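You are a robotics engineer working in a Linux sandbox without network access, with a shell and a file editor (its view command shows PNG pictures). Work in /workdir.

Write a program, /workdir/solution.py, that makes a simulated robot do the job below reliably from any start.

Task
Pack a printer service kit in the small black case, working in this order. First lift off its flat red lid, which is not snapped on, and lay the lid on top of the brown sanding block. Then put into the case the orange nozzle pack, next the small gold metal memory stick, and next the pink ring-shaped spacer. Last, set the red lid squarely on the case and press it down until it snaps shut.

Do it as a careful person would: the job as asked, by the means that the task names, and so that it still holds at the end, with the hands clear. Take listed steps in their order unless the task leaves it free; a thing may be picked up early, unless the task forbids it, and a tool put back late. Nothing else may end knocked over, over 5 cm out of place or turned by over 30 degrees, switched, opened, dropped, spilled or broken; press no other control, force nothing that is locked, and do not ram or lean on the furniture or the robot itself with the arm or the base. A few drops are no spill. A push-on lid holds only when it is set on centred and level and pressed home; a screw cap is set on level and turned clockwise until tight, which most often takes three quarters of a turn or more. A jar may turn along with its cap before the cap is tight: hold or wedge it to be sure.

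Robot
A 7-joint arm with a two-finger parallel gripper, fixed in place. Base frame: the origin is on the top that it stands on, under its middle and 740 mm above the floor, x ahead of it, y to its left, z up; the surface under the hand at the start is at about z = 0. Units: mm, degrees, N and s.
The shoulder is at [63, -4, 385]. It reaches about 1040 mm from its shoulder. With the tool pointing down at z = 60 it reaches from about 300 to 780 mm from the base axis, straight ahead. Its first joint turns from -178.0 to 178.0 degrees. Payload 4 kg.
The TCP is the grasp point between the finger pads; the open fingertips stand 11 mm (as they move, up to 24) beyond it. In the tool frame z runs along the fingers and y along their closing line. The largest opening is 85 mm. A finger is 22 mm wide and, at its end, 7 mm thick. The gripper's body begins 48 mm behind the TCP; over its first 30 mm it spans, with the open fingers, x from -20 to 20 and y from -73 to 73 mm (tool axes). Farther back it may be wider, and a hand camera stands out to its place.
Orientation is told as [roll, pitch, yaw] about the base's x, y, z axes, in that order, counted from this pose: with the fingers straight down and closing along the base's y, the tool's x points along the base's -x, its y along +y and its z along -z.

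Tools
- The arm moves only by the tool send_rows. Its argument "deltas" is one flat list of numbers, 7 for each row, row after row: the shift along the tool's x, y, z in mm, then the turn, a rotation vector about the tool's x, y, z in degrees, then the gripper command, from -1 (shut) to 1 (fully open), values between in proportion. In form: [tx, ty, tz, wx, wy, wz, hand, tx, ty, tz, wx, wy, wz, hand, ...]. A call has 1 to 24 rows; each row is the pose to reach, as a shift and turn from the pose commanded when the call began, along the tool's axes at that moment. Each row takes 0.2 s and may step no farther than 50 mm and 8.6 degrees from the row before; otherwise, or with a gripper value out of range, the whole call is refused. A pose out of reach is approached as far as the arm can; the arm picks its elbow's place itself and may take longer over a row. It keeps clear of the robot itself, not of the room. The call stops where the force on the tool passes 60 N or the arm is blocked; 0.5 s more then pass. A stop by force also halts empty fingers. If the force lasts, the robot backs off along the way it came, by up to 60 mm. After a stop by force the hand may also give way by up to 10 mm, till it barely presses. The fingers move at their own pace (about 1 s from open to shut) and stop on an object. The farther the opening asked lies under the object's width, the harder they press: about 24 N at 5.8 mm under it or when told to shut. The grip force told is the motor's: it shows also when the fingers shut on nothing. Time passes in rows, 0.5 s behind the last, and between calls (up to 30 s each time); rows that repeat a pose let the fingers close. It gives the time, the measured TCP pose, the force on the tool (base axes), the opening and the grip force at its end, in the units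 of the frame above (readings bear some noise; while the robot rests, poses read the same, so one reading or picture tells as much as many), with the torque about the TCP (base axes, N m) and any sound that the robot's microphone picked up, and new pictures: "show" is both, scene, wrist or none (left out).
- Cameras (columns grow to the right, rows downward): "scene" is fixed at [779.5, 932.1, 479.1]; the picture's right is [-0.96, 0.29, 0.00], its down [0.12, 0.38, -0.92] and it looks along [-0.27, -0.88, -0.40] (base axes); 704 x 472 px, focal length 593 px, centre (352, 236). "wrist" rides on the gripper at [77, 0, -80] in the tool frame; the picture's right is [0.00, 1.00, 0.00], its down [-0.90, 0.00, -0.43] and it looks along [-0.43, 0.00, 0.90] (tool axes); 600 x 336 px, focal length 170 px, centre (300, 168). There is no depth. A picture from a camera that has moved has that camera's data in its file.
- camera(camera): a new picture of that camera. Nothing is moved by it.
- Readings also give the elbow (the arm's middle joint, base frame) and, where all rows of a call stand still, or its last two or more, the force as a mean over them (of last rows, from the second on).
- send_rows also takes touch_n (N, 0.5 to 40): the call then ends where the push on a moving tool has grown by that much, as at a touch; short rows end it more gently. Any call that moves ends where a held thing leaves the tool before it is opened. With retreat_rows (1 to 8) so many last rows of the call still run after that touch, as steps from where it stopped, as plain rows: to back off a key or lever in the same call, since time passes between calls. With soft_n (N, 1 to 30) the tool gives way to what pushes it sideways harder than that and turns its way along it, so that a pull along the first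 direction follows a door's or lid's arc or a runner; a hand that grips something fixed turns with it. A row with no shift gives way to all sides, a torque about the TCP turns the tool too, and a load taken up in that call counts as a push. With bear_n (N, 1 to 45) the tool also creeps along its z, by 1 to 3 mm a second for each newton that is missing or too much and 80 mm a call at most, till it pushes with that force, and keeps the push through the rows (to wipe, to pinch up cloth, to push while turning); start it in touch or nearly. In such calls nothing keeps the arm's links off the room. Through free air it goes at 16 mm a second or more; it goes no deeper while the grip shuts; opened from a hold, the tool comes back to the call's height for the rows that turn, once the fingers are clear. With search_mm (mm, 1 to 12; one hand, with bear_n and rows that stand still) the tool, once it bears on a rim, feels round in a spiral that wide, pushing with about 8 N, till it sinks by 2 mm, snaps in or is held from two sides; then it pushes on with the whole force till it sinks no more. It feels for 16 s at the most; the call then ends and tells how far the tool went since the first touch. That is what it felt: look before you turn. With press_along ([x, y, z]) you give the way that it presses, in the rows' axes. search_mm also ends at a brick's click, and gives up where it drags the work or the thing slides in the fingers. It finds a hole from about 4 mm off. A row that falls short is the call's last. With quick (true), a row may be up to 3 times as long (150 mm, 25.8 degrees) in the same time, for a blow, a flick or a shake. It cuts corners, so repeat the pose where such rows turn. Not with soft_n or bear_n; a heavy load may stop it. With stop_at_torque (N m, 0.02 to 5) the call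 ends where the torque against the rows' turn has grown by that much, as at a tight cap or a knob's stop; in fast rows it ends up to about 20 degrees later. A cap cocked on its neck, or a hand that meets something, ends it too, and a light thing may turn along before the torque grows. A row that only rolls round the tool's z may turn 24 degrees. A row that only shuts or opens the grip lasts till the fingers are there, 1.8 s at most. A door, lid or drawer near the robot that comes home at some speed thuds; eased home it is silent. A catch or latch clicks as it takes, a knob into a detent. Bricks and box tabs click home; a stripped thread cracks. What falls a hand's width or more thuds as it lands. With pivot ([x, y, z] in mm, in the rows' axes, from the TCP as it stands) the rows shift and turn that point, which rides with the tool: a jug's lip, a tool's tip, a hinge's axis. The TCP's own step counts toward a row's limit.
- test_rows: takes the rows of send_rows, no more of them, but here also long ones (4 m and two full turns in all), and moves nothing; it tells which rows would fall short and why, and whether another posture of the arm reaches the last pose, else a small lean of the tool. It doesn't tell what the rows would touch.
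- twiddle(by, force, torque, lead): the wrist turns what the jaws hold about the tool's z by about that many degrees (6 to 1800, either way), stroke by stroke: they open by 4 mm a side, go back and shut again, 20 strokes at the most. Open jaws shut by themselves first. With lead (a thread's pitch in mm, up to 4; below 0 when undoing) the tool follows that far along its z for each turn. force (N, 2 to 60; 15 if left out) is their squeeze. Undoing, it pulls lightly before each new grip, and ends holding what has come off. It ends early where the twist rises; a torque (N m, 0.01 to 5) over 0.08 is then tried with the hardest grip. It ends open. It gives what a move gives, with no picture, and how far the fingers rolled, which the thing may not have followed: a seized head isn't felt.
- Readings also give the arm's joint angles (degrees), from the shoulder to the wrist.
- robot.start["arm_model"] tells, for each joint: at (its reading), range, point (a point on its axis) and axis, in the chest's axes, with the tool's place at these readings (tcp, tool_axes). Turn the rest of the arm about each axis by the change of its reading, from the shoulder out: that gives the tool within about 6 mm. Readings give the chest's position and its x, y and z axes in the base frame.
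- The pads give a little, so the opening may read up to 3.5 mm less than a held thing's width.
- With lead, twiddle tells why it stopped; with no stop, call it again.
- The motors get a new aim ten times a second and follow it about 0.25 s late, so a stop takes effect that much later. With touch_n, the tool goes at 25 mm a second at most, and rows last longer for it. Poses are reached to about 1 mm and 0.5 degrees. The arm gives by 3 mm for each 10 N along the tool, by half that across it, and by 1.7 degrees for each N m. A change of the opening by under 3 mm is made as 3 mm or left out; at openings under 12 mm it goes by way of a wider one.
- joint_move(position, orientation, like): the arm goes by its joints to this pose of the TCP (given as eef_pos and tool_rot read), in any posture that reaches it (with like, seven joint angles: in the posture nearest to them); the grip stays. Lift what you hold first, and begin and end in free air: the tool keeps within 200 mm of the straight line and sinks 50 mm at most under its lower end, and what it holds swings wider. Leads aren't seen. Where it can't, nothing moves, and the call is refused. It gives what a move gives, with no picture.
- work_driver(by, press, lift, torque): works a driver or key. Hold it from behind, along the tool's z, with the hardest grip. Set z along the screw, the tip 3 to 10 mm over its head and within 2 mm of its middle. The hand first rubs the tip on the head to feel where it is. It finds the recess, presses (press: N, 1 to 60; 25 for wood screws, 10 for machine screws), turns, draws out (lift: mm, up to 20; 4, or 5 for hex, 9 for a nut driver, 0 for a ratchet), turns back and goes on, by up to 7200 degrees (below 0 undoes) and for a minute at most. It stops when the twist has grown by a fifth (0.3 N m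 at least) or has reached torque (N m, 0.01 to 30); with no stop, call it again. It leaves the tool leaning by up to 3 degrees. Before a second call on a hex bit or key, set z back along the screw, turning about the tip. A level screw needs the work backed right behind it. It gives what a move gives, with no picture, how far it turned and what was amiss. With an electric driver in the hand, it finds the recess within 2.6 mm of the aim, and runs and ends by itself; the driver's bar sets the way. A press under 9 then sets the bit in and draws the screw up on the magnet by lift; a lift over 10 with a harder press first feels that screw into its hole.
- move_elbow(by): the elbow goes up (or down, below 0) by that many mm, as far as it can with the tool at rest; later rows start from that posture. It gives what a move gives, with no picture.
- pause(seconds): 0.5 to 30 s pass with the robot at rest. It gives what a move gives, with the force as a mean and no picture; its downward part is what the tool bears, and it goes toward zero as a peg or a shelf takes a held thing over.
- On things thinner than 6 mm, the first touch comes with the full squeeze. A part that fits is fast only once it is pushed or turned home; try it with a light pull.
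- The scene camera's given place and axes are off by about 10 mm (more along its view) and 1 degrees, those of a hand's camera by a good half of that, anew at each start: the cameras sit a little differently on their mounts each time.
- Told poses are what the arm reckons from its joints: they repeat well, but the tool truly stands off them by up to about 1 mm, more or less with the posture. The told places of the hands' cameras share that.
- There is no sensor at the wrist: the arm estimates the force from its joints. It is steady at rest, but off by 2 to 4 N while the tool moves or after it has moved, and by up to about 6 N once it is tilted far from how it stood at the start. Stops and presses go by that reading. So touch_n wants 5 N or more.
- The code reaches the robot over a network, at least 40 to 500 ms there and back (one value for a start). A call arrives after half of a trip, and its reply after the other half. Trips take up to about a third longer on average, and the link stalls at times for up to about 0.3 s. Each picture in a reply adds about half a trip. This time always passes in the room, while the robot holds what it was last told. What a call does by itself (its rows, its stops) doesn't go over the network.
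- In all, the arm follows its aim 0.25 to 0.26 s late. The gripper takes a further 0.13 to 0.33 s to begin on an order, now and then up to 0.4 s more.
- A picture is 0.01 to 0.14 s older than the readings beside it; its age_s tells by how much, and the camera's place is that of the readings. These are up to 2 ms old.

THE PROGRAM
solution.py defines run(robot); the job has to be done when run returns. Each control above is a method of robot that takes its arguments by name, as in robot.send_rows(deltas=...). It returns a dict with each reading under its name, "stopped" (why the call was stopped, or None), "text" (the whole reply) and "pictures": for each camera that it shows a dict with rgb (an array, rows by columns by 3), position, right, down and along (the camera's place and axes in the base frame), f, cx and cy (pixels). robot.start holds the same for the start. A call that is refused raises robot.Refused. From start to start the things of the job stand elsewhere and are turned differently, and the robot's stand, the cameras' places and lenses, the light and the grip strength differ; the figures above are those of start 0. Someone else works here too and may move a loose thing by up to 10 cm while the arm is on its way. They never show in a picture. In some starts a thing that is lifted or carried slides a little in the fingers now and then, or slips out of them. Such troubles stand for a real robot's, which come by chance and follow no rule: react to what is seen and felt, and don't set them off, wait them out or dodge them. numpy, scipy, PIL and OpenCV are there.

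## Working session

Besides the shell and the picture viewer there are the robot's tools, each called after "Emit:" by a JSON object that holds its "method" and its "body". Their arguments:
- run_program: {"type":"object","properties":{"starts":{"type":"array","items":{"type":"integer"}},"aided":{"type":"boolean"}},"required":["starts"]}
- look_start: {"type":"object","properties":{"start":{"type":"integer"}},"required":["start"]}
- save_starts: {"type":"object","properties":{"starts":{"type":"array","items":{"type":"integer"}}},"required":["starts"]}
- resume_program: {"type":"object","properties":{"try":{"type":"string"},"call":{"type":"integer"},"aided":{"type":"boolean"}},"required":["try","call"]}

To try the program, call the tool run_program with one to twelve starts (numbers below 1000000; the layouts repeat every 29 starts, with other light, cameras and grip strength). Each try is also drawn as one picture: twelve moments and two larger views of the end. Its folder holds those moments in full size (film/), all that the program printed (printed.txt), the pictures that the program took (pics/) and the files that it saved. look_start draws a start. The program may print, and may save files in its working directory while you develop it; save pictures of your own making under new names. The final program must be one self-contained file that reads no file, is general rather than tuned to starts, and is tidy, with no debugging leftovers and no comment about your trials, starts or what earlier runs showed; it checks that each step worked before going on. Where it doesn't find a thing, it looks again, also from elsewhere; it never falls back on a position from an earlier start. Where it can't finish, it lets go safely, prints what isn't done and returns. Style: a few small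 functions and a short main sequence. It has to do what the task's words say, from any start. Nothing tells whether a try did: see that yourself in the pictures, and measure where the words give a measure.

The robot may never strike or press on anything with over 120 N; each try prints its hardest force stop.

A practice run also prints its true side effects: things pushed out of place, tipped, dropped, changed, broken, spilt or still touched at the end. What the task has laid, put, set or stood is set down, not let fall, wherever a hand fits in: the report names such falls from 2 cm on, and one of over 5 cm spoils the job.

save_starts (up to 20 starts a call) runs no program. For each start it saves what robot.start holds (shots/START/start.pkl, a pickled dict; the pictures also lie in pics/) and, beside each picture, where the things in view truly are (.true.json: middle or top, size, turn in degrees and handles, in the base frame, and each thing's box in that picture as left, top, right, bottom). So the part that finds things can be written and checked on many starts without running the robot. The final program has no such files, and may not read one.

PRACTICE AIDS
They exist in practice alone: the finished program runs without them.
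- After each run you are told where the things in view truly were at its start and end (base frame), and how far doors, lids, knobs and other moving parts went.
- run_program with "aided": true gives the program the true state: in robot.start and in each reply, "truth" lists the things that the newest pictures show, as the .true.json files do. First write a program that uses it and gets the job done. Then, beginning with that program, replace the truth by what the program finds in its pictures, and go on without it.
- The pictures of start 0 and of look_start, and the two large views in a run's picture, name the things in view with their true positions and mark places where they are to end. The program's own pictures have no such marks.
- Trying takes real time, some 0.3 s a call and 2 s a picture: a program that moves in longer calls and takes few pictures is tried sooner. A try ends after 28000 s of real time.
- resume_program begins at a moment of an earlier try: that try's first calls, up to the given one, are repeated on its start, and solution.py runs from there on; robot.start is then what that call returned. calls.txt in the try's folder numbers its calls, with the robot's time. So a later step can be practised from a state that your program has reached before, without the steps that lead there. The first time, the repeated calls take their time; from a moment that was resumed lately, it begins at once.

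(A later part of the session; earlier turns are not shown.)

```bash
cd /workdir && cat src/a_head.py src/b_see.py
```

```text
"""Pack the printer service kit in the black case and snap its red lid shut.

Poses are 4x4 matrices in the base frame (mm). A thing's pose is that of its middle, with x along
its length. Things are found by their colours and measured by fitting their outlines to the edges
in the hand camera's pictures.
"""
from dataclasses import dataclass
from itertools import product

import cv2
import numpy as np
from numpy.linalg import inv, norm
from scipy.optimize import least_squares
from scipy.spatial.transform import Rotation

# A thing can lie on those listed before it.
SIZE = {"case": (110, 60, 60), "block": (110, 62, 30), "lid": (112, 62, 12),
        "pack": (80, 40, 18), "stick": (50, 16, 6), "spacer": (22, 22, 20)}
WALL, FLOOR, RIM = 3, 4, 60     # of the case
IN_OR_ON_CASE = {"lid": [RIM], "pack": [FLOOR, RIM], "stick": [FLOOR], "spacer": [FLOOR]}
PACK_PITCH = 52                 # the fingers don't fit in beside the pack, so it goes in nose first

SHOULDER, UPPER_ARM, FOREARM, HAND = (60, 0, 385), 421, 314, 310
LEFTMOST = 55                   # searches begin no farther left, where the robot's post is in the elbow's way
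OPEN = 85
CLEAR = 85                      # hand and load travel above this height
TOUCH = 6                       # N

FAINT = 0.03                    # edges weaker than this are noise or shadows
SAMPLES = 60                    # points on an outline
LIKELY, SURE, CERTAIN = 0.35, 0.5, 0.75     # scores of a fit
# How far a fit may shift (mm) and turn (degrees) a thing that lies flat, lies anyhow or is held.
FLAT, FREE, HELD = np.array([(30, 30, 0, 0, 0, 30), (30, 30, 10, 10, 10, 30), (2, 2, 0.3, 0.3, 0.3, 3)])
# Where the hand searches from: swing from the bench's middle, distance from the base, roll and lean.
LOOKOUTS = [(0, 480, 0, 25), (0, 380, 0, 0), (22, 480, 70, 25), (0, 700, 0, 25), (22, 380, 45, 25),
            (15, 640, 90, 40), (-18, 480, -70, 25), (-18, 380, -45, 25), (-15, 640, -90, 40)]
# The other ways in which a thing can stand or lean once it has been dropped, as turns from lying flat.
STANCES = {"lid": [(0, 18, 0), (0, 38, 0), (32, 0, 0), (62, 0, 0), (90, 0, 0)],
           "pack": [(90, 0, 0), (0, 90, 0), (0, 25, 0), (0, 52, 0)],
           "stick": [(90, 0, 0)], "spacer": [(90, 0, 0)]}
# Tilts from which a thing settles flat when it is let go.
SETTLING = [(0, 0, 0), (45, 0, 0), (-45, 0, 0)] + [(0, side * tilt, 0) for tilt in (25, 45, 65, 75) for side in (-1, 1)]


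class Retry(Exception):
    """A step went wrong and has to be begun anew."""


class GiveUp(Exception):
    """The job can't be finished."""


# ---------------------------------------------------------------- geometry

def shift(x=0.0, y=0.0, z=0.0):
    pose = np.eye(4)
    pose[:3, 3] = x, y, z
    return pose


def turn(x=0.0, y=0.0, z=0.0):
    """The turn by a rotation vector in degrees."""
    pose = np.eye(4)
    pose[:3, :3] = cv2.Rodrigues(np.radians([x, y, z]))[0]
    return pose


def nudge(numbers):
    return shift(*numbers[:3]) @ turn(*numbers[3:])


def apply(pose, points):
    return points @ pose[:3, :3].T + pose[:3, 3]


def wrap(angle, period=360):
    return (angle + period / 2) % period - period / 2


def bearing(vector):
    return np.degrees(np.arctan2(vector[1], vector[0]))


def rotation_vector(pose):
    return Rotation.from_matrix(pose[:3, :3]).as_rotvec(degrees=True)


def tilt_to(direction):
    """The rotation vector that tilts straight down to that direction."""
    axis = np.cross((0, 0, -1), direction)
    return axis / max(norm(axis), 1e-9) * np.degrees(np.arctan2(norm(axis), -direction[2]))


def close(a, b, distance, angle):
    return norm(a[:3, 3] - b[:3, 3]) < distance and norm(rotation_vector(inv(a) @ b)) < angle


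def lowest(pose, size):
    return pose[2, 3] - np.abs(pose[2, :3]) @ size / 2


def highest(pose, size):
    return 2 * pose[2, 3] - lowest(pose, size)


def upended(pose):
    return np.abs(pose[2, :3]).argmax() != 2


def upright(name, pose):
    """The thing's pose and size with its axes renamed, so that z points up and x along the longer side."""
    up = np.abs(pose[2, :3]).argmax()
    order = [*np.delete(range(3), up), up]
    frame = pose[:, order + [3]] * (1, 1, np.sign(pose[2, up]), 1)
    frame[:3, 1] = np.cross(frame[:3, 2], frame[:3, 0])
    return frame, np.take(SIZE[name], order)


def resting(name, pose, z):
    return shift(z=z - lowest(pose, SIZE[name])) @ pose


def lying_flat(name, pose, z):
    return resting(name, shift(*pose[:3, 3]) @ turn(z=bearing(pose[:, 0])), z)


def box(x, y, z):
    """A box, as pose and size, from its spans along the axes."""
    spans = np.array([x, y, z], float)
    return shift(*spans.mean(1)), np.abs(spans[:, 1] - spans[:, 0])


def moved(pose, boxes, margin=0):
    return [(pose @ place, np.add(size, 2 * margin)) for place, size in boxes]


def solid(name, pose):
    """The thing as boxes; the case is its four walls."""
    if name != "case":
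        return [(pose, SIZE[name])]
    x, y, z = np.array(SIZE[name]) / 2
    return moved(pose, [box((side * x, side * (x - WALL)), (-y, y), (-z, z)) for side in (-1, 1)]
                 + [box((-x, x), (side * y, side * (y - WALL)), (-z, z)) for side in (-1, 1)])


def gap(boxes, others):
    """Least room between two sets of boxes, by separating axes; negative if they overlap."""
    (a, size_a), (b, size_b) = (map(np.array, zip(*group)) for group in (boxes, others))
    axes_a, axes_b = np.broadcast_arrays(a[:, None, :3, :3].swapaxes(2, 3), b[None, :, :3, :3].swapaxes(2, 3))
    crossed = np.cross(axes_a[:, :, :, None], axes_b[:, :, None]).reshape(len(a), len(b), 9, 3)
    axes = np.concatenate([axes_a, axes_b, crossed / np.maximum(norm(crossed, axis=3, keepdims=True), 1e-6)], 2)
    between = np.abs(np.einsum("abki,abi->abk", axes, a[:, None, :3, 3] - b[None, :, :3, 3]))
    half_a = np.einsum("abkj,aj->abk", np.abs(axes @ axes_a.swapaxes(2, 3)), size_a / 2)
    half_b = np.einsum("abkj,bj->abk", np.abs(axes @ axes_b.swapaxes(2, 3)), size_b / 2)
    return np.where(norm(axes, axis=3) > 0.5, between - half_a - half_b, -np.inf).max(2).min()


# ---------------------------------------------------------------- the arm

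def pointing_down(heading=0.0, lean=0.0):
    """Tool turn with the camera on the side of heading and the fingertips leaning that way."""
    return turn(z=heading) @ turn(y=-lean) @ turn(x=180)


def fingertip(opening):
    """How far the fingertips stand beyond the TCP; they swing on 57.5 mm links."""
    return np.sqrt(57.5 ** 2 - (opening / 2 - 5.5) ** 2) - 33


def hand_boxes(opening):
    """The hand in the tool frame: two fingertips, two fingers, two knuckles, links, wrist and camera."""
    tip, half, links = fingertip(opening), opening / 2, 62 + opening / 7
    fingers = [box((-wide, wide), (side * half, side * (half + thick)), (tip - end, tip - start))
               for wide, thick, start, end in ((11, 7, 0, 6.5), (11, 13.5, 6.5, 39), (20, 32, 39, 66))
               for side in (-1, 1)]
    return fingers + [box((-20, 20), (-links, links), (-100, -48)),
                      box((-58, 42), (-42, 42), (-300, -72)),
                      box((40, 100), (-20, 20), (-150, -68))]


def tool_at(joints):
    a, b, c, d, e, f, g = joints
    elbow = shift(*SHOULDER) @ turn(z=a) @ turn(y=b) @ turn(z=-c) @ shift(z=UPPER_ARM)
    return elbow @ turn(y=d) @ shift(z=FOREARM) @ turn(z=-e) @ turn(y=f) @ turn(z=180 - g) @ shift(z=HAND)


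def posture(tool, like=np.zeros(7)):
    """The joint angles for a tool pose, with the elbow straight up and the wrist as near as may be to like."""
    wrist = apply(tool, np.array([0, 0, -HAND])) - SHOULDER
    bend = np.arccos(np.clip((wrist @ wrist - UPPER_ARM ** 2 - FOREARM ** 2) / (2 * UPPER_ARM * FOREARM), -1, 1))
    pitch = np.arccos(wrist[2] / norm(wrist)) - np.arctan2(FOREARM * np.sin(bend), UPPER_ARM + FOREARM * np.cos(bend))
    swing, pitch, bend = bearing(wrist), np.degrees(pitch), np.degrees(bend)
    rest = turn(y=-pitch - bend) @ turn(z=-swing) @ tool
    side = wrap(bearing(rest[:, 2]) + like[4], 180) - like[4]
    rest = turn(z=-side) @ rest
    flex = np.degrees(np.arctan2(rest[0, 2], rest[2, 2]))
    return np.array([swing, pitch, 0, bend, -side, flex, wrap(180 - bearing((turn(y=-flex) @ rest)[:, 0]))])


def strain(tool):
    """How near a tool pose takes the joints to their limits and the post; infinite if it is out of reach."""
    joints = posture(tool)
    bend, _, flex, roll = np.abs(joints[3:])
    if not 22 < bend < 142 or flex > 110 or roll > 160:
        return np.inf
    return (max(0, joints[0] - 88) / 4 + max(0, 42 - bend, bend - 136) / 7 + max(0, 12 - flex) / 12
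            + roll / 200 + max(0, roll - 115) / 15)


class Arm:
    """Moves to poses in the base frame and keeps the newest readings."""

    def __init__(self, robot):
        self.robot = robot
        self.opening = OPEN
        self.asked = OPEN       # the opening last asked for
        self.load = None        # name of the held thing and its pose in the tool frame
        self.taken_at = None
        self.dropped = set()
        self.blocked = 0        # how often the arm has run into something
        self.snapped = False
        self.note(robot.start)

    def note(self, reply):
        """Keep the readings; True if something stopped the tool."""
        closed_by = self.opening - reply["grip_width"]
        self.opening, self.joints = reply["grip_width"], np.array(reply["joint angles"])
        self.tool = shift(*reply["eef_pos"])
        self.tool[:3, :3] = Rotation.from_euler("xyz", reply["tool_rot"], degrees=True).as_matrix() * (-1, 1, -1)
        self.snapped |= "snap" in str(reply.get("heard"))
        if self.load and (self.opening < 3 or closed_by > 14 or "left the tool" in str(reply["stopped"])):
            name, self.load = self.load[0], None
            self.dropped.add(name)
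            raise Retry(f"the {name} slipped out")
        return bool(reply["stopped"])

    def move(self, goal, step=20, rows=2, **options):
        """Go in a straight line; True if something stopped the tool."""
        change = inv(self.tool) @ goal
        numbers = np.r_[change[:3, 3], rotation_vector(change)]
        rows = int(np.clip(np.ceil(max(norm(numbers[:3]) / step, norm(numbers[3:]) / 5)), rows, 24))
        deltas = [[*numbers * (k + 1) / rows, 2 * self.asked / OPEN - 1] for k in range(rows)]
        return self.note(self.robot.send_rows(deltas=np.ravel(deltas).tolist(), **options))

    def feel(self, goal):
        """Move gently; True if the tool touched something. The force reading can jump, so an early touch is tested."""
        touched = self.move(goal, step=4, touch_n=TOUCH)
        return touched and (close(self.tool, goal, 12, 10) or self.move(goal, step=4, touch_n=TOUCH))

    def grip(self, opening):
        self.asked = min(opening, OPEN)
        self.move(self.tool)

    def headroom(self, tool):
        parts = hand_boxes(self.opening) + (solid(*self.load) if self.load else [])
        return min(lowest(*part) for part in moved(tool, parts)) - CLEAR

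    def above(self, tool):
        """The pose straight over this one in which hand and load clear everything on the bench."""
        return shift(z=max(0, -self.headroom(tool))) @ tool

    def rise(self, extra=0):
        goal = shift(z=extra) @ self.above(self.tool)
        if not close(self.tool, goal, 3, 1) and self.move(goal, step=15):
            raise Retry("the hand was stopped on its way up")

    def swing(self, tool, joints, halvings=4):
        """Go by the joints, so that the elbow stays up.

        A way is halved if it is long or sags, or if it flips the wrist or swings wide with a load.
        """
        way = np.linspace(self.joints, joints, 9)
        halfway, turns = self.above(tool_at(way[4])), np.abs(joints - self.joints)
        awkward = turns[:6].max() > 60 or min(self.headroom(tool_at(j)) for j in way) < -7
        if self.load:
            inward = (((self.tool + tool) / 2 - halfway) @ self.load[1])[:2, 3]
            awkward |= joints[5] * self.joints[5] < 0 and turns.max() > 32
            if strain(shift(*inward) @ halfway) < np.inf:
                halfway, awkward = shift(*inward) @ halfway, awkward or norm(inward) > 30
        if halvings and awkward:
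            self.swing(halfway, posture(halfway, way[4]), halvings - 1)
            return self.swing(tool, joints, halvings - 1)
        angles = Rotation.from_matrix(tool[:3, :3] * (-1, 1, -1)).as_euler("xyz", degrees=True)
        try:
            stopped = self.note(self.robot.joint_move(position=tool[:3, 3].tolist(), orientation=angles.tolist(),
                                                      like=joints.tolist()))
        except self.robot.Refused:
            stopped = self.move(tool)
        if stopped:
            self.blocked += 1
            self.rise(50)
            raise (Retry if self.blocked < 3 else GiveUp)("the hand was stopped on its way")

    def travel(self, goal):
        """Go over the things on the bench to the pose above goal."""
        self.rise()
        self.swing(self.above(goal), posture(self.above(goal)))


# ---------------------------------------------------------------- seeing

def rounded(size, corner, edge):
    """Points that span a box with rounded corners and edges."""
    angles = np.radians(np.arange(7.5, 360, 15))
    ring = np.c_[np.cos(angles), np.sin(angles)]
    core = np.sign(ring) * (np.array(size[:2]) / 2 - corner)
    return np.vstack([np.c_[core + (corner - edge + edge * np.cos(a)) * ring,
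                            np.full(len(ring), side * (size[2] / 2 - edge + edge * np.sin(a)))]
                      for side in (-1, 1) for a in np.radians([0, 30, 60, 90])])


def top_points(points):
    """Points spread over the top face of a shape."""
    low, high = points.min(0), points.max(0)
    return np.array([(low + high) / 2 + (high - low) * (share * np.cos(a), share * np.sin(a), 0.5)
                     for share in (0.28, 0.4) for a in np.radians(range(0, 360, 24))])


def disc(radius, x, z):
    return rounded((2 * radius, 2 * radius, 0), radius, 0) + (x, 0, z)


# Each thing as the convex parts whose outlines show, the coloured body first. Holes count twice.
PARTS = {"case": [rounded(SIZE["case"], 4, 2)],
         "block": [rounded(SIZE["block"], 4, 4)],
         "lid": [rounded(SIZE["lid"], 3.5, 3.5)],
         "pack": [rounded(SIZE["pack"], 1, 0.8)],
         "stick": [np.minimum(rounded((50, 16, 0), 8, 0) + (0, 0, 3), 13), rounded((12, 12, 0), 0.5, 0) + (19, 0, 2),
                   disc(3.6, -17, 3), disc(3.6, -17, 3)],
         "spacer": [rounded(SIZE["spacer"], 11, 1), disc(3.2, 0, 10), disc(3.2, 0, 10)]}
TOP = {name: top_points(parts[0]) for name, parts in PARTS.items()}
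STICK_ON_EDGE = [np.minimum(rounded((50, 16, 5), 8, 0.5), 13), rounded((12, 12, 4.5), 0.5, 0.5) + (19, 0, 0)]


def parts_of(name, pose):
    return STICK_ON_EDGE if name == "stick" and upended(pose) else PARTS[name]


def unscreened(eye, points, boxes):
    """Which of the points can be seen from eye past the boxes."""
    seen = np.ones(len(points), bool)
    for pose, size in boxes:
        start = apply(inv(pose), eye)
        reach = (np.outer((-0.5, 0.5), size)[:, None] - start) / (apply(inv(pose), points) - start + 1e-9)
        seen &= np.maximum(reach.min(0).max(1), 0) > np.minimum(reach.max(0).min(1), 0.98)
    return seen


def sample(image, pixels):
    grid = pixels.reshape(-1, pixels.shape[-2], 2).astype(np.float32)
    return cv2.remap(image, grid, None, cv2.INTER_LINEAR).reshape(pixels.shape[:-1] + image.shape[2:])


def edge_map(rgb):
    """Squared colour gradient with its angle doubled, so that both polarities count alike."""
    channels = cv2.GaussianBlur(rgb, (0, 0), 0.7) @ np.float32([[0.6, 0.7, -1.5], [0.6, 0, 3], [0.6, -0.7, -1.5]])
    gradient = (cv2.Scharr(channels, -1, 1, 0) + 1j * cv2.Scharr(channels, -1, 0, 1)) / 32
    squared = (gradient ** 2).sum(2) / (cv2.GaussianBlur(rgb, (0, 0), 8).mean(2) + 40) ** 2
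    return np.dstack([squared.real, squared.imag]).astype(np.float32)


def table_tint(tint, smooth):
    """The table is the warmest and lightest of the large plain areas without a strong colour."""
    plain = tint[:, smooth & (abs(tint[0] - 0.14) < 0.26) & (abs(tint[1] + 0.15) < 0.22) & (tint[2] > 4.3)]
    if not plain.size:
        return 0.16, -0.16, 5.1
    rank = plain[0] - plain[1] + plain[2] / 2
    return np.median(plain[:, rank > np.percentile(rank, 85) - 0.3], 1)


def colour_masks(rgb, smooth):
    """Where each thing's colours show. They are taken relative to the table's, which undoes the colour cast."""
    log = np.log(cv2.GaussianBlur(rgb, (0, 0), 0.8) + 8)
    tint = np.array([log[..., 0] - log[..., 1], log[..., 2] - log[..., 1], log.max(2)])
    red, blue, light = tint - np.reshape(table_tint(tint, smooth), (3, 1, 1))
    glare = (light > 0.08) & ((abs(red + 0.15) < 0.1) & (red + blue < 0.03) | (rgb.min(2) > 235))
    orange = (red > 0.15) & (blue < 0.1 - 0.6 * red) & (light > -1)
    green = (abs(red + 0.17) < 0.1) & (blue < -0.15)
    return {"lid": (red > 0.35) & (blue < 0.12) & (blue > 0.1 - 0.45 * red),
            "case": light < -1.1,
            "block": (abs(red - 0.12) < 0.08) & (abs(blue + 0.27) < 0.11) & ~smooth,
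            "pack": orange | green | glare,
            "stick": (abs(red + 0.07) < 0.13) & (abs(red + blue + 0.17) < 0.11) & (light > -0.9) | glare,
            "spacer": (red > 0.2) & (blue > 0.12),
            "bare": smooth & (abs(red + blue) < 0.1) & (abs(red) < 0.15) & (light > -1.3)}


class View:
    """A picture with its camera's pose; the parts that show the hand are blanked out."""

    def __init__(self, picture, mount, hand):
        axes = np.array([picture["right"], picture["down"], picture["along"]]).T
        self.camera = shift(*picture["position"]) @ turn(*Rotation.from_matrix(axes).as_rotvec(degrees=True)) @ mount
        self.f, self.centre = picture["f"], np.array([picture["cx"], picture["cy"]]) - 0.5
        rgb = picture["rgb"].astype(np.float32)
        grid = np.dstack(np.meshgrid(np.arange(0.5, rgb.shape[1], 2), np.arange(0.5, rgb.shape[0], 2)))
        far = self.camera[:3, 3] + 10 * self.rays(grid.reshape(-1, 2))
        clear = unscreened(self.camera[:3, 3], far, hand).reshape(grid.shape[:2]).astype(np.float32)
        self.clear = cv2.erode(cv2.resize(clear, rgb.shape[1::-1]), np.ones((5, 5)), borderValue=0)
        self.edges = edge_map(rgb) * self.clear[..., None]
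        smooth = cv2.blur(norm(self.edges, axis=2), (5, 5)) < FAINT ** 2
        self.masks = {name: mask * self.clear for name, mask in colour_masks(rgb, smooth).items()}

    def rays(self, pixels):
        return np.c_[pixels - self.centre, np.full(len(pixels), self.f)] @ self.camera[:3, :3].T

    def at_height(self, pixels, z):
        rays = self.rays(pixels)
        return self.camera[:3, 3] + rays * (z - self.camera[2, 3]) / np.minimum(rays[:, 2:], -1)

    def project(self, points, mount=np.eye(4)):
        local = apply(inv(self.camera @ mount), points)
        return self.centre + self.f * local[..., :2] / np.maximum(local[..., 2:], 1)

    def sees(self, points, screens):
        return (sample(self.clear, self.project(points)) > 0.9) & unscreened(self.camera[:3, 3], points, screens)

    def outline(self, parts, pose, count):
        """Points that lie on the outlines of the parts, and the outward normals there in the picture."""
        loops = [points[cv2.convexHull(self.project(apply(pose, points)).astype(np.float32), returnPoints=False)[:, 0]]
                 for points in parts]
        starts, ends = np.vstack(loops), np.vstack([np.roll(loop, -1, 0) for loop in loops])
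        sides = self.project(apply(pose, ends)) - self.project(apply(pose, starts))
        lengths = norm(sides, axis=1)
        marks = (np.arange(count) + 0.5) / count * lengths.sum()
        k = np.searchsorted(lengths.cumsum(), marks)
        back = ((lengths.cumsum()[k] - marks) / lengths[k])[:, None]
        return ends[k] * (1 - back) + starts[k] * back, sides[k, ::-1] * (1, -1) / lengths[k, None]

    def contrast(self, pixels, normals):
        """Strength of the edges that run across the normals."""
        edges, (x, y) = sample(self.edges, pixels), normals.T
        return np.sqrt(np.maximum(edges[..., 0] * (x * x - y * y) + edges[..., 1] * 2 * x * y, 0))

    def match(self, name, pose, reach, screens=()):
        """Visible outline points and normals, where along these the nearest clear edge is, and how clear."""
        points, normals = self.outline(parts_of(name, pose), pose, SAMPLES)
        pixels = self.project(apply(pose, points))
        steps = np.arange(-reach - 1, reach + 1.1, 0.5)
        profile = self.contrast(pixels + steps[:, None, None] * normals, normals)
        peaks = (profile * (profile >= np.maximum(np.roll(profile, 1, 0), np.roll(profile, -1, 0))))[2:-2]
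        k, i = (peaks * np.exp(-(steps[2:-2, None] / reach) ** 2)).argmax(0), np.arange(SAMPLES)
        left, top, right = profile[k, i], profile[k + 2, i], profile[k + 4, i]
        offsets = steps[k + 2] + np.clip((right - left) / np.maximum(4 * top - 2 * left - 2 * right, 1e-6), -0.5, 0.5)
        clear = peaks[k, i] ** 2 / (peaks[k, i] ** 2 + FAINT ** 2)
        seen = self.sees(apply(pose, points), screens)
        return points[seen], normals[seen], ((pixels * normals).sum(1) + offsets)[seen], clear[seen]

    def misfit(self, matches, pose, mount=np.eye(4)):
        points, normals, edges, clear = matches
        return clear * ((self.project(apply(pose, points), mount) * normals).sum(1) - edges)


def scan(view, name, pose, frame, span, angles):
    """The best of a grid of poses: the thing slid in the frame's xy plane and turned about its z."""
    grid = np.linspace(-span, span, 15)
    slides = np.array(list(product(grid, grid))) @ frame[:3, :2].T
    best = -np.inf, pose
    for angle in angles:
        turned = frame @ turn(z=angle) @ inv(frame) @ pose
        points, normals = view.outline(parts_of(name, pose), turned, 32)
        rim, top = (view.project(apply(turned, p) + slides[:, None]) for p in (points, TOP[name]))
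        contrast = view.contrast(rim, normals)
        on_rim = contrast / (contrast + 2 * FAINT) - sample(view.masks[name], rim + 3 * normals) / 2
        on_top = sample(view.masks[name], top)
        score = (on_rim - sample(view.clear, rim) / 2).mean(1) + (on_top - sample(view.clear, top) / 2).mean(1) / 2
        if score.max() > best[0]:
            best = score.max(), shift(*slides[score.argmax()]) @ turned
    return best[1]


@dataclass
class Fit:
    pose: np.ndarray
    score: float        # from 0 to about 1


def judge(view, name, pose, screens):
    """A good fit has edges all round its outline, and the thing's colours inside it but not outside."""
    matches = points, across, _, clear = view.match(name, pose, 1.5, screens)
    top = apply(pose, TOP[name])
    inside = sample(view.masks[name], view.project(top))[view.sees(top, screens)]
    if len(points) < SAMPLES / 4 or not len(inside):
        return Fit(pose, 0)
    support = clear / (1 + (view.misfit(matches, pose) / np.maximum(clear, 1e-6)) ** 4)
    if name in ("block", "stick"):              # their edges are faint, so where their colour ends counts as well
        within, beyond = (sample(view.masks[name], view.project(apply(pose, points)) + k * across) for k in (-2, 2))
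        support = np.maximum(support, 0.7 * within * (1 - beyond))
    weakest = np.convolve(np.r_[support, support], np.ones(9) / 9, "valid").min()
    rim, normals = view.outline([np.vstack(parts_of(name, pose))], pose, SAMPLES)
    rim = view.project(apply(pose, rim))
    outside = sample(view.masks[name], rim + 3 * normals)
    colour = 1.45 * inside.mean() if name == "block" else min(1, inside.mean() / 0.4)    # its colour alone tells much
    if name == "stick" and upended(pose):       # any pale stripe looks like that, so it has to stand on bare table
        ring = rim + 16 * normals
        bare = sample(view.masks["bare"], ring)[view.sees(view.at_height(ring, 0), moved(np.eye(4), screens, 10))]
        colour *= min(1, 1.15 * bare.sum() / max(len(bare), SAMPLES / 2)) ** 2 * (lowest(pose, SIZE[name]) < FLOOR)
    return Fit(pose, (0.7 * support.mean() + 0.3 * weakest) * min(1, 2 * len(points) / SAMPLES)
               * colour * np.sqrt(1 - outside.mean()))


def refine(view, name, pose, frame, play, screens=()):
    """Fit the outline to the nearest edges; play is how far the pose may give, in the frame's axes."""
    def posed(numbers):
        return frame @ nudge(numbers * play) @ inv(frame) @ pose

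    numbers = np.zeros(6)
    for reach in (4, 2.5, 1.5):
        matches = view.match(name, posed(numbers), reach, screens)
        numbers = least_squares(lambda x: np.r_[view.misfit(matches, posed(x)), x], numbers,
                                loss="soft_l1", f_scale=0.4, ftol=1e-3).x
    return judge(view, name, posed(numbers), screens)


def settle(view, name, pose, screens):
    """The best fit near a pose, with the thing at the same height unless it clearly lies otherwise."""
    frame = shift(*pose[:3, 3])
    pose = scan(view, name, pose, frame, 2 + SIZE[name][0] / 16, range(-8, 9, 2))
    flat = refine(view, name, pose, frame, FLAT, screens)
    if name in ("lid", "pack") and 0.2 < flat.score < CERTAIN:
        free = refine(view, name, refine(view, name, flat.pose, frame, FREE, screens).pose, frame, FREE, screens)
        sunk = name == "pack" and lowest(free.pose, SIZE[name]) < lowest(pose, SIZE[name]) - 10
        if free.score > CERTAIN > flat.score + 0.1 and close(free.pose, flat.pose, 25, 60) and not sunk:
            return Fit(flat.pose, free.score) if close(free.pose, flat.pose, 8, 6) else free
    return flat


def patches(view, name, z):
    """Places at that height where a patch of the thing's colours has about its size, or has once it is trimmed."""
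    mask, places = cv2.morphologyEx(view.masks[name].astype(np.uint8), cv2.MORPH_CLOSE, np.ones((3, 3))), []
    for thin in (2, 5, 7):
        trimmed = cv2.morphologyEx(mask, cv2.MORPH_OPEN, np.ones((thin, thin)))
        _, _, stats, middles = cv2.connectedComponentsWithStats(trimmed)
        for area, place in zip(stats[1:, 4], view.at_height(middles[1:], z)):
            square = view.project(place + np.array([(0, 0, 0), (1, 0, 0), (0, 1, 0)]))
            share = area / max(abs(np.linalg.det(square[1:] - square[0])), 1e-9) / np.prod(SIZE[name][:2])
            if area > 8 and 0.15 < share < 6 and all(norm(place - other) > 0.2 * SIZE[name][0] for other in places):
                places.append(place)
    return places
```

```bash
cd /workdir && cat src/c_bench.py src/d_plan.py
```

```text
# ---------------------------------------------------------------- keeping track of the things

class Bench:
    """Looks for the things and remembers where they were last seen."""

    def __init__(self, arm):
        self.arm = arm
        self.start = arm.tool                   # where the search begins
        self.mount = np.eye(4)                  # how the hand camera stands off its told place
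        self.poses = {}
        self.tried = []                         # grips that were used before
        self.bumps = 0                          # how often the fingers have met something since the last good grip
        self.taken = set()                      # things that the hand has been at

    def look(self):
        hand = moved(self.arm.tool, hand_boxes(self.arm.opening)[:7], 1)
        self.view = View(self.arm.robot.camera(camera="wrist")["pictures"]["wrist"], self.mount, hand)

    def middle(self):
        """A place on the open part of the bench: among the known things, or else where the search began."""
        return np.mean(list(self.poses.values()) or [self.start], 0)[:2, 3]

    def obstacles(self, *left_out):
        return [part for name, pose in self.poses.items() if name not in left_out for part in solid(name, pose)]

    def screens(self, name):
        """The boxes that may hide the thing."""
        load = self.arm.load
        if load and load[0] != name:
            return self.obstacles(name, load[0]) + moved(self.arm.tool, solid(*load), 3)
        return self.obstacles(name)

    def supports(self, name, place=None):
        """The known things that this one could lie on, at that place or anywhere."""
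        known = [other for other in list(SIZE)[:list(SIZE).index(name)] if other in self.poses]
        return [other for other in known if place is None
                or (np.abs(apply(inv(self.poses[other]), place[:3])) < np.array(SIZE[other]) / 2)[:2].all()]

    def under(self, name):
        return self.supports(name, self.poses[name][:, 3])

    def beside(self, name, pose):
        """The boxes that stand higher than the thing's underside when it lies so; from outside the case is solid."""
        parts = self.obstacles(name)
        if "case" not in self.supports(name, pose[:, 3]):
            parts.append((self.poses["case"], SIZE["case"]))
        return [part for part in parts if highest(*part) > lowest(pose, SIZE[name]) + 3]

    def floors(self, name, place=None):
        """The heights that the thing could lie at."""
        if name not in self.taken:      # the lid may seem higher or lower until the camera is calibrated
            return {RIM - 14, RIM + 1, RIM + 16} if name == "lid" else {0}
        supports = self.supports(name, place)
        heights = {round(highest(self.poses[other], SIZE[other])) for other in supports if other != "case"}
        if "case" in supports:
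            heights |= set(IN_OR_ON_CASE.get(name, ()))
        return heights | ({0} if place is None or not supports else set())

    def sightings(self, name, near, reach):
        """Fits for the patches of the thing's colours that the newest picture shows within reach of a pose."""
        stances = STANCES.get(name, []) if name in self.taken or self.arm.dropped else []
        for z, stance in product(self.floors(name), [(0, 0, 0), *stances]):
            pose = resting(name, turn(*stance), z)
            for place in patches(self.view, name, min(highest(pose, SIZE[name]), z + 55)):
                if z in self.floors(name, place) and norm(place[:2] - near[:2, 3]) < reach:
                    found = scan(self.view, name, shift(*place[:2]) @ pose, shift(*place), 0.35 * SIZE[name][0],
                                 range(0, 360, 10))
                    yield settle(self.view, name, found, self.screens(name))

    def around(self, image, place, reach):
        """What an image that fits the newest picture shows for the visible points of the table round a place."""
        points = np.array([(*place[:2] + offset, 0) for offset in product(np.linspace(-reach, reach, 13), repeat=2)])
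        return sample(image, self.view.project(points))[self.view.sees(points, self.obstacles())]

    def openness(self, name, place):
        """1 where a thing of the job may well lie, down to 0 among the clutter that lines the bench."""
        bare = self.around(self.view.masks["bare"], place, 120)
        return 1 if self.supports(name, place) else min(1, 2 * bare.sum() / max(len(bare), 30))

    def leads(self, name):
        """The sightings in the newest picture, counting for less among the clutter."""
        return [Fit(fit.pose, fit.score * self.openness(name, fit.pose[:, 3]))
                for fit in self.sightings(name, self.view.camera, 480)]

    def swing_out(self):
        """Swing the arm as it stands toward the lid, since there may be no room to turn the hand where it is."""
        self.look()
        lead = max([Fit(self.arm.tool, LIKELY), *self.leads("lid")], key=lambda lead: lead.score)
        swing = np.clip(min(bearing(lead.pose[:, 3]), LEFTMOST) - bearing(self.arm.tool[:, 3]), -40, 40)
        self.start = turn(z=swing) @ self.arm.tool
        self.arm.swing(self.start, self.arm.joints + swing * np.eye(7)[0])

    def look_from(self, swing, reach, roll, lean):
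        self.arm.travel(turn(z=bearing(self.middle()) + swing) @ shift(reach, 0, 250) @ pointing_down(roll, lean))
        self.look()

    def free_spots(self):
        """The barest places on the table, near and far, each with a cost for what lies round it."""
        self.look_from(*LOOKOUTS[0])
        areas = np.float32(cv2.connectedComponents(self.view.masks["bare"].astype(np.uint8))[1])
        counts = np.bincount(self.around(areas, self.middle(), 150).astype(int), minlength=2)
        table = np.float32(areas == 1 + counts[1:].argmax())        # the floor beyond its edge is bare too
        for reach in range(460, 701, 60):
            spots = [turn(z=bearing(self.middle()) + swing) @ shift(reach) for swing in range(-36, 37, 3)]
            costs = [sum((169 - self.around(table, spot[:, 3], size).sum()) * weight
                         for size, weight in ((50, 1), (80, 0.3), (130, 0.04))) for spot in spots]
            yield spots[np.argmin(costs)], min(costs)

    def best_fit(self, name, near):
        """The thing in the newest picture, at that pose or not far from it."""
        fit = settle(self.view, name, near, self.screens(name))
        if fit.score > CERTAIN:
            return fit
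        return max([fit, *self.sightings(name, near, 170)], key=lambda other: other.score + 0.1 * (other is fit))

    def remember(self, name, pose):
        """Note a new pose, and take along what lies on the thing."""
        if name in self.poses and name in ("case", "block"):
            pose = pose @ turn(z=0 if pose[:, 0] @ self.poses[name][:, 0] > 0 else 180)
            for other in [other for other in self.poses if name in self.under(other)]:
                self.poses[other] = pose @ inv(self.poses[name]) @ self.poses[other]
        if name == "lid" and name not in self.taken and "case" in self.poses:
            self.poses["case"] = lying_flat("case", pose, 0)
        if name == "pack" and "case" in self.supports(name, pose[:, 3]) and pose[2, 3] < 40 and pose[2, 2] > 0.93:
            pose = lying_flat(name, pose, FLOOR)        # its sides are too dark in there for a fit to tell the tilt
        self.poses[name] = pose

    def spot(self, name):
        """True if the newest picture shows the thing, at or near its last place."""
        fit = self.best_fit(name, self.poses[name])
        if fit.score > SURE:
            self.remember(name, fit.pose)
        return fit.score > SURE

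    def viewpoint(self, place, distance, roll=0):
        """A tool pose that points at the place from the open part of the bench, and past the load."""
        tilt = turn(*tilt_to(place - (*self.middle(), 700)))
        poses = [shift(*place) @ tilt @ pointing_down(bearing(place) + roll * share, lean)
                 @ shift(y=100 * bool(self.arm.load), z=-distance) for lean in (0, 15, -15, 30) for share in (1, 0)]
        return next((pose for pose in poses if strain(self.arm.above(pose)) < np.inf), None)

    def confirm(self, name, pose, roll):
        """Go and see whether the thing is there, from afar and then from near by, from more sides if in doubt."""
        for distance, more_roll in ((230, 0), (120, 0), (170, -80 if roll > 0 else 80)):
            viewpoint = self.viewpoint(pose[:3, 3], distance, roll + more_roll)
            if viewpoint is None:
                break
            self.arm.travel(viewpoint)
            self.look()
            fit = self.best_fit(name, pose)
            if fit.score * self.openness(name, fit.pose[:, 3]) < LIKELY:
                break
            pose = fit.pose
            if distance < 230 and fit.score > SURE:
                self.remember(name, pose)
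                return True
        return False

    def find(self, name):
        """Search the bench from more and more sides, following the best leads; True if the thing was found."""
        leads, doubted = [Fit(self.poses[name], CERTAIN)] if name in self.poses else [], []
        if name in self.taken:
            leads.append(Fit(resting(name, self.poses["case"], FLOOR), SURE))

        def doubts(lead):
            return sum(norm((place - lead.pose)[:2, 3]) < 60 for place in doubted)

        for number, lookout in enumerate([None] + LOOKOUTS):
            if lookout:
                self.look_from(*lookout)
            else:
                self.look()
            leads += self.leads(name)
            for _ in range(2):
                lead = max(leads, key=lambda lead: lead.score - 0.2 * doubts(lead), default=None)
                if lead and lead.score - 0.2 * doubts(lead) > (SURE if number < 4 else LIKELY):
                    if self.confirm(name, lead.pose, roll=(0, 80, -80)[doubts(lead) % 3]):
                        return True
                    doubted.append(lead.pose)
        return False

    def review(self, roll):
        """Measure the known things anew, in case one of them isn't as it is remembered."""
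        for name in [name for name in SIZE if name in self.poses]:
            self.confirm(name, self.poses[name], roll)

    def locate(self, name):
        """Bring the thing's pose up to date; False if it wasn't where the newest picture was expected to show it."""
        last = self.poses.get(name)
        if last is not None and self.spot(name) and norm((self.poses[name] - last)[:3, 3]) < 20:
            return True
        if not self.find(name):
            raise GiveUp(f"the {name} can't be found")
        return last is not None and norm((self.poses[name] - last)[:3, 3]) < 20

    def check_load(self):
        """See whether the held thing has slid or turned between the fingers."""
        (name, held), tool = self.arm.load, self.arm.tool
        pads = tool @ shift(z=fingertip(self.arm.opening) - 6) @ turn(x=90)
        fit = refine(self.view, name, tool @ held, pads, HELD)
        if fit.score < CERTAIN and name in ("lid", "pack"):
            slid = refine(self.view, name, scan(self.view, name, tool @ held, pads, 10, range(-40, 41, 4)), pads, HELD)
            fit = slid if slid.score > fit.score + 0.1 else fit
        if fit.score > SURE:
            self.arm.load = name, inv(tool) @ fit.pose

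    def calibrate(self):
        """Work out how the hand camera really sits, from the lid as seen from several sides."""
        self.locate("lid")
        place, shots = self.poses["lid"][:3, 3], []
        for roll, lean, distance in ((0, 25, 190), (100, 0, 130), (-100, 0, 130), (0, -10, 150), (0, 0, 70)):
            tool = shift(*place) @ pointing_down(bearing(place) + roll, lean) @ shift(z=-distance)
            if strain(tool) < np.inf:
                self.arm.travel(tool)
                self.look()
                lid = self.best_fit("lid", self.poses["lid"]).pose
                lid = lid @ turn(z=0 if lid[:, 0] @ self.poses["lid"][:, 0] > 0 else 180)
                lid = refine(self.view, "lid", lid, shift(*place), FREE).pose
                shots.append((self.view, self.view.match("lid", lid, 1.5)))
        if not shots:
            raise GiveUp("the lid is out of reach")
        lid, play = shift(*place[:2], RIM + 7) @ turn(z=bearing(lid[:, 0])), np.r_[8, 8, 8, 1, 1, 1, FLAT]

        def misfits(numbers):
            mount, change = nudge((numbers * play)[:6]), nudge((numbers * play)[6:])
            return np.concatenate([view.misfit(matches, lid @ change, mount) for view, matches in shots] + [numbers])

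        result = least_squares(misfits, np.zeros(12), loss="soft_l1", f_scale=0.4)
        if np.percentile(np.abs(result.fun), 90) > 1.5:
            raise Retry("the views of the lid don't agree")
        self.mount = self.mount @ nudge((result.x * play)[:6])
        self.poses["lid"] = lid @ nudge((result.x * play)[6:])
        self.poses["case"] = resting("case", self.poses["lid"], 0)


# ---------------------------------------------------------------- choosing grips and places

@dataclass
class Grip:
    thing: np.ndarray       # the thing's pose, its axes named to suit the grip
    tool: np.ndarray
    width: float            # between the fingers when they hold it
    opening: float          # to come down with
    cost: float


def grips_at(thing, tips, width, cost):
    """A wide and a narrow grip that end with the middle of the fingertips at that pose."""
    tool = tips @ shift(z=-fingertip(width))
    return [Grip(thing, tool, width, min(OPEN, width + spare), cost + extra) for spare, extra in ((20, 0), (8, 1))]


def plain_grips(name, pose, headings, leans, offsets=(0,)):
    """Grips from above: across the thing at headings 0 and 180, else along it. Offsets are shares of its size."""
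    frame, (*sides, height) = upright(name, pose)
    for heading, lean, offset in product(headings, leans, offsets):
        lengthwise, slope = heading % 180 == 90, np.sin(np.radians(lean))
        length, width = sides[::-1] if lengthwise else sides
        tip = shift(offset * length + 8 * slope, 0, max(1, height - 13) - height / 2 + 11 * abs(slope))
        if width < OPEN:
            yield from grips_at(pose, frame @ turn(z=heading) @ tip @ pointing_down(0, lean), width,
                                2 * lengthwise + 5 * abs(offset) + abs(lean) / 25)


def tail_grips(pack):
    """Grips on the pack's tail that leave the fingertips just over the rim when its nose is on the case's floor."""
    length, width, height = SIZE["pack"]
    pitch = np.radians(PACK_PITCH)
    for yaw, lean, heading in product((0, 180), (50, 42, 34, 26, 18, 10, 0), (0, 180)):
        slope, thing = np.radians(lean), pack @ turn(z=yaw)
        up = 2.5 + 22 * np.sin(slope)           # the fingertips' front corner, from the pack's underside
        back = (RIM + 1.5 - FLOOR - up * np.cos(pitch)) / np.sin(pitch)
        tip = shift(length / 2 - back - 11 * np.cos(slope), 0, up - 11 * np.sin(slope) - height / 2)
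        yield from grips_at(thing, thing @ tip @ pointing_down(heading, -lean if heading else lean), width,
                            abs(lean - 42) / 12)


def packing_grips(name, pose):
    """The grips that suit the job; there are none on a pack or stick that stands on edge."""
    if name == "spacer":
        yaws = bearing(pose[:, 2]) + np.array([90, 0]) if upended(pose) else range(0, 180, 20)
        return [grip for yaw in yaws
                for grip in plain_grips(name, shift(*pose[:3, 3]) @ turn(z=yaw), (0, 180), (0, -12, 12, 24, 36))]
    if upended(pose):
        return []
    if name == "pack":
        return tail_grips(pose)
    leans = (0, -8, 8, -16, 16, 28) if name == "lid" else (0, -15, 15, -26, 26)
    return plain_grips(name, pose, (0, 180), leans, (0, -0.2, 0.2))


def any_grips(name, pose):
    """Grips from all sides; the more the hand leans, the nearer to its end it takes the thing."""
    return [grip for lean in range(-60, 61, 10)
            for grip in plain_grips(name, pose, range(0, 360, 90), [lean], [-lean / 200])]


def places_for(bench, name, support):
    """Poses in which the thing may be set down, each with a cost."""
    length, _, height = SIZE[name]
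    if support == "block":
        spots = [(shift(x, y) @ turn(z=yaw), np.hypot(x, y) / 5 + yaw % 180 / 60)
                 for x, y, yaw in product((0, -12, 12), (0, -7, 7, -14, 14), (0, 90, 180, 270))]
        levels = [SIZE["block"][2]]
    elif name == "lid":
        spots, levels = [(turn(z=yaw), 0) for yaw in (0, 180)], [RIM]
    elif name == "pack":                        # its nose so far forward that it has room to settle flat
        pitch = np.radians(PACK_PITCH)
        x = SIZE["case"][0] / 2 - WALL - 4 - (length * np.cos(pitch) + height * np.sin(pitch)) / 2
        spots, levels = [(turn(z=yaw) @ shift(x) @ turn(y=PACK_PITCH), 0) for yaw in (0, 180)], [FLOOR]
    else:                                       # on either half of the pack, or else on what lies there
        spots = [(shift(x, y) @ turn(z=yaw), (20 - abs(x)) / 5 + abs(y) / 5) for x, y, yaw
                 in product((-20, -17, 17, 20), (0, -5, 5, -10, 10), range(0, 360, 180 if name == "stick" else 90))]
        levels = [FLOOR + SIZE["pack"][2] + extra for extra in (0, 6, 12)]
    return [(resting(name, bench.poses[support] @ spot, z), cost + 2 * (z - levels[0]))
            for (spot, cost), z in product(spots, levels)]


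def crowding(boxes, others):
    room = gap(boxes, others) if others else np.inf
    return np.inf if room < -2 else max(0, 4 - room) ** 2 / 3 + 20 * (room < 1)


def hand_cost(bench, tool, opening, others, margin=0):
    """How near the hand comes to the table and to other things.

    A hand that leans far brings the arm down, which is safe only over the open bench and away from the base.
    """
    hand, wrist = moved(tool, hand_boxes(opening), margin), apply(tool, np.array([0, 0, -HAND]))
    heights = [lowest(*part) + margin for part in hand[4:]]
    if min(heights) < 15:
        return np.inf
    astray = max(0, abs(wrap(bearing(wrist) - bearing(bench.middle()))) - 25) + max(0, 340 - norm(wrist[:2])) / 4
    return (max(0, norm(tilt_to(tool[:3, 2])) - 35) * astray / 50 + max(0, 50 - min(heights[3:])) / 10
            + crowding(hand, others))


def taking_cost(bench, name, grip):
    """How well the open hand fits in round the thing, and the fingers close on nothing else."""
    beside = bench.beside(name, grip.thing)
    repeats = sum(close(grip.tool, old.tool, 8, 15) and grip.opening == old.opening for old in bench.tried)
    return (grip.cost + strain(grip.tool) + strain(shift(z=CLEAR) @ grip.tool) + 2 * repeats
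            + hand_cost(bench, grip.tool, grip.opening, beside, margin=1 + min(4, 2 * bench.bumps))
            + crowding(moved(grip.tool, hand_boxes(grip.width)[:4]), beside))


def best_place(bench, name, places, held, width, turning=0):
    """Cost, tool pose and resulting pose for the best way to set down a thing that is held so.

    Any way for which the hand has to turn from how it stands costs turning more.
    """
    best = np.inf, None, None
    for place, cost in sorted(places, key=lambda option: option[1]):
        if cost >= best[0]:
            break
        z, beside = lowest(place, SIZE[name]), bench.beside(name, place)
        options = [(place, cost)]
        if name in ("stick", "spacer"):         # these may also be set down on an edge, with the tool upright
            tilt = tilt_to((place @ inv(held))[:3, 2])
            tipped = shift(*place[:3, 3]) @ turn(*-tilt) @ shift(*-place[:3, 3]) @ place
            options.append((resting(name, tipped, z), cost + 0.2 + (norm(tilt) / 12) ** 2))
        for thing, total in options:
            tool = thing @ inv(held)
            total += strain(tool) + strain(shift(z=60) @ tool) + turning * (not close(tool, bench.arm.tool, np.inf, 30))
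            if total < best[0]:
                total += hand_cost(bench, tool, width + 5.5, beside) + crowding(solid(name, thing), beside)
            if total < best[0]:
                best = total, tool, lying_flat(name, place, z)
    return best


def best_grip(bench, name, grips, places):
    """The grip that best allows both taking the thing and setting it down; None if there is none."""
    best, known = (np.inf, None), {}
    costs = [(taking_cost(bench, name, grip) - 0.7 * close(grip.tool, bench.arm.tool, 130, 12), grip) for grip in grips]
    for cost, grip in sorted(costs, key=lambda option: option[0]):
        if cost >= best[0]:
            break
        held = inv(grip.tool) @ grip.thing
        key = tuple(held.round(1).flat)
        if key not in known:
            known[key] = best_place(bench, name, places, held, grip.width)[0]
        if cost + known[key] < best[0]:
            best = cost + known[key], grip
    return best[1]


def best_press(bench, name):
    """The best tool pose that has the shut fingertips on the thing's top, in the middle if there is room."""
    (frame, size), beside = upright(name, bench.poses[name]), bench.beside(name, bench.poses[name])
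    options = []
    for (x, y), lean, heading in product(((0, 0), (0, 0.35), (0, -0.35), (0.35, 0), (-0.35, 0)),
                                         (0, -10, 10, -25, 25), range(0, 360, 90)):
        tool = (shift(*apply(frame, size * (x, y, 0.5))) @ pointing_down(bearing(frame[:, 0]) + heading, lean)
                @ shift(z=-fingertip(0)))
        cost = 40 * np.hypot(x, y) + lean ** 2 / 66 - close(tool, bench.arm.tool, 130, 45)
        options.append((cost + strain(tool) + min(100, hand_cost(bench, tool, 0, beside)), tool))
    return min(options, key=lambda option: option[0])[1]
```

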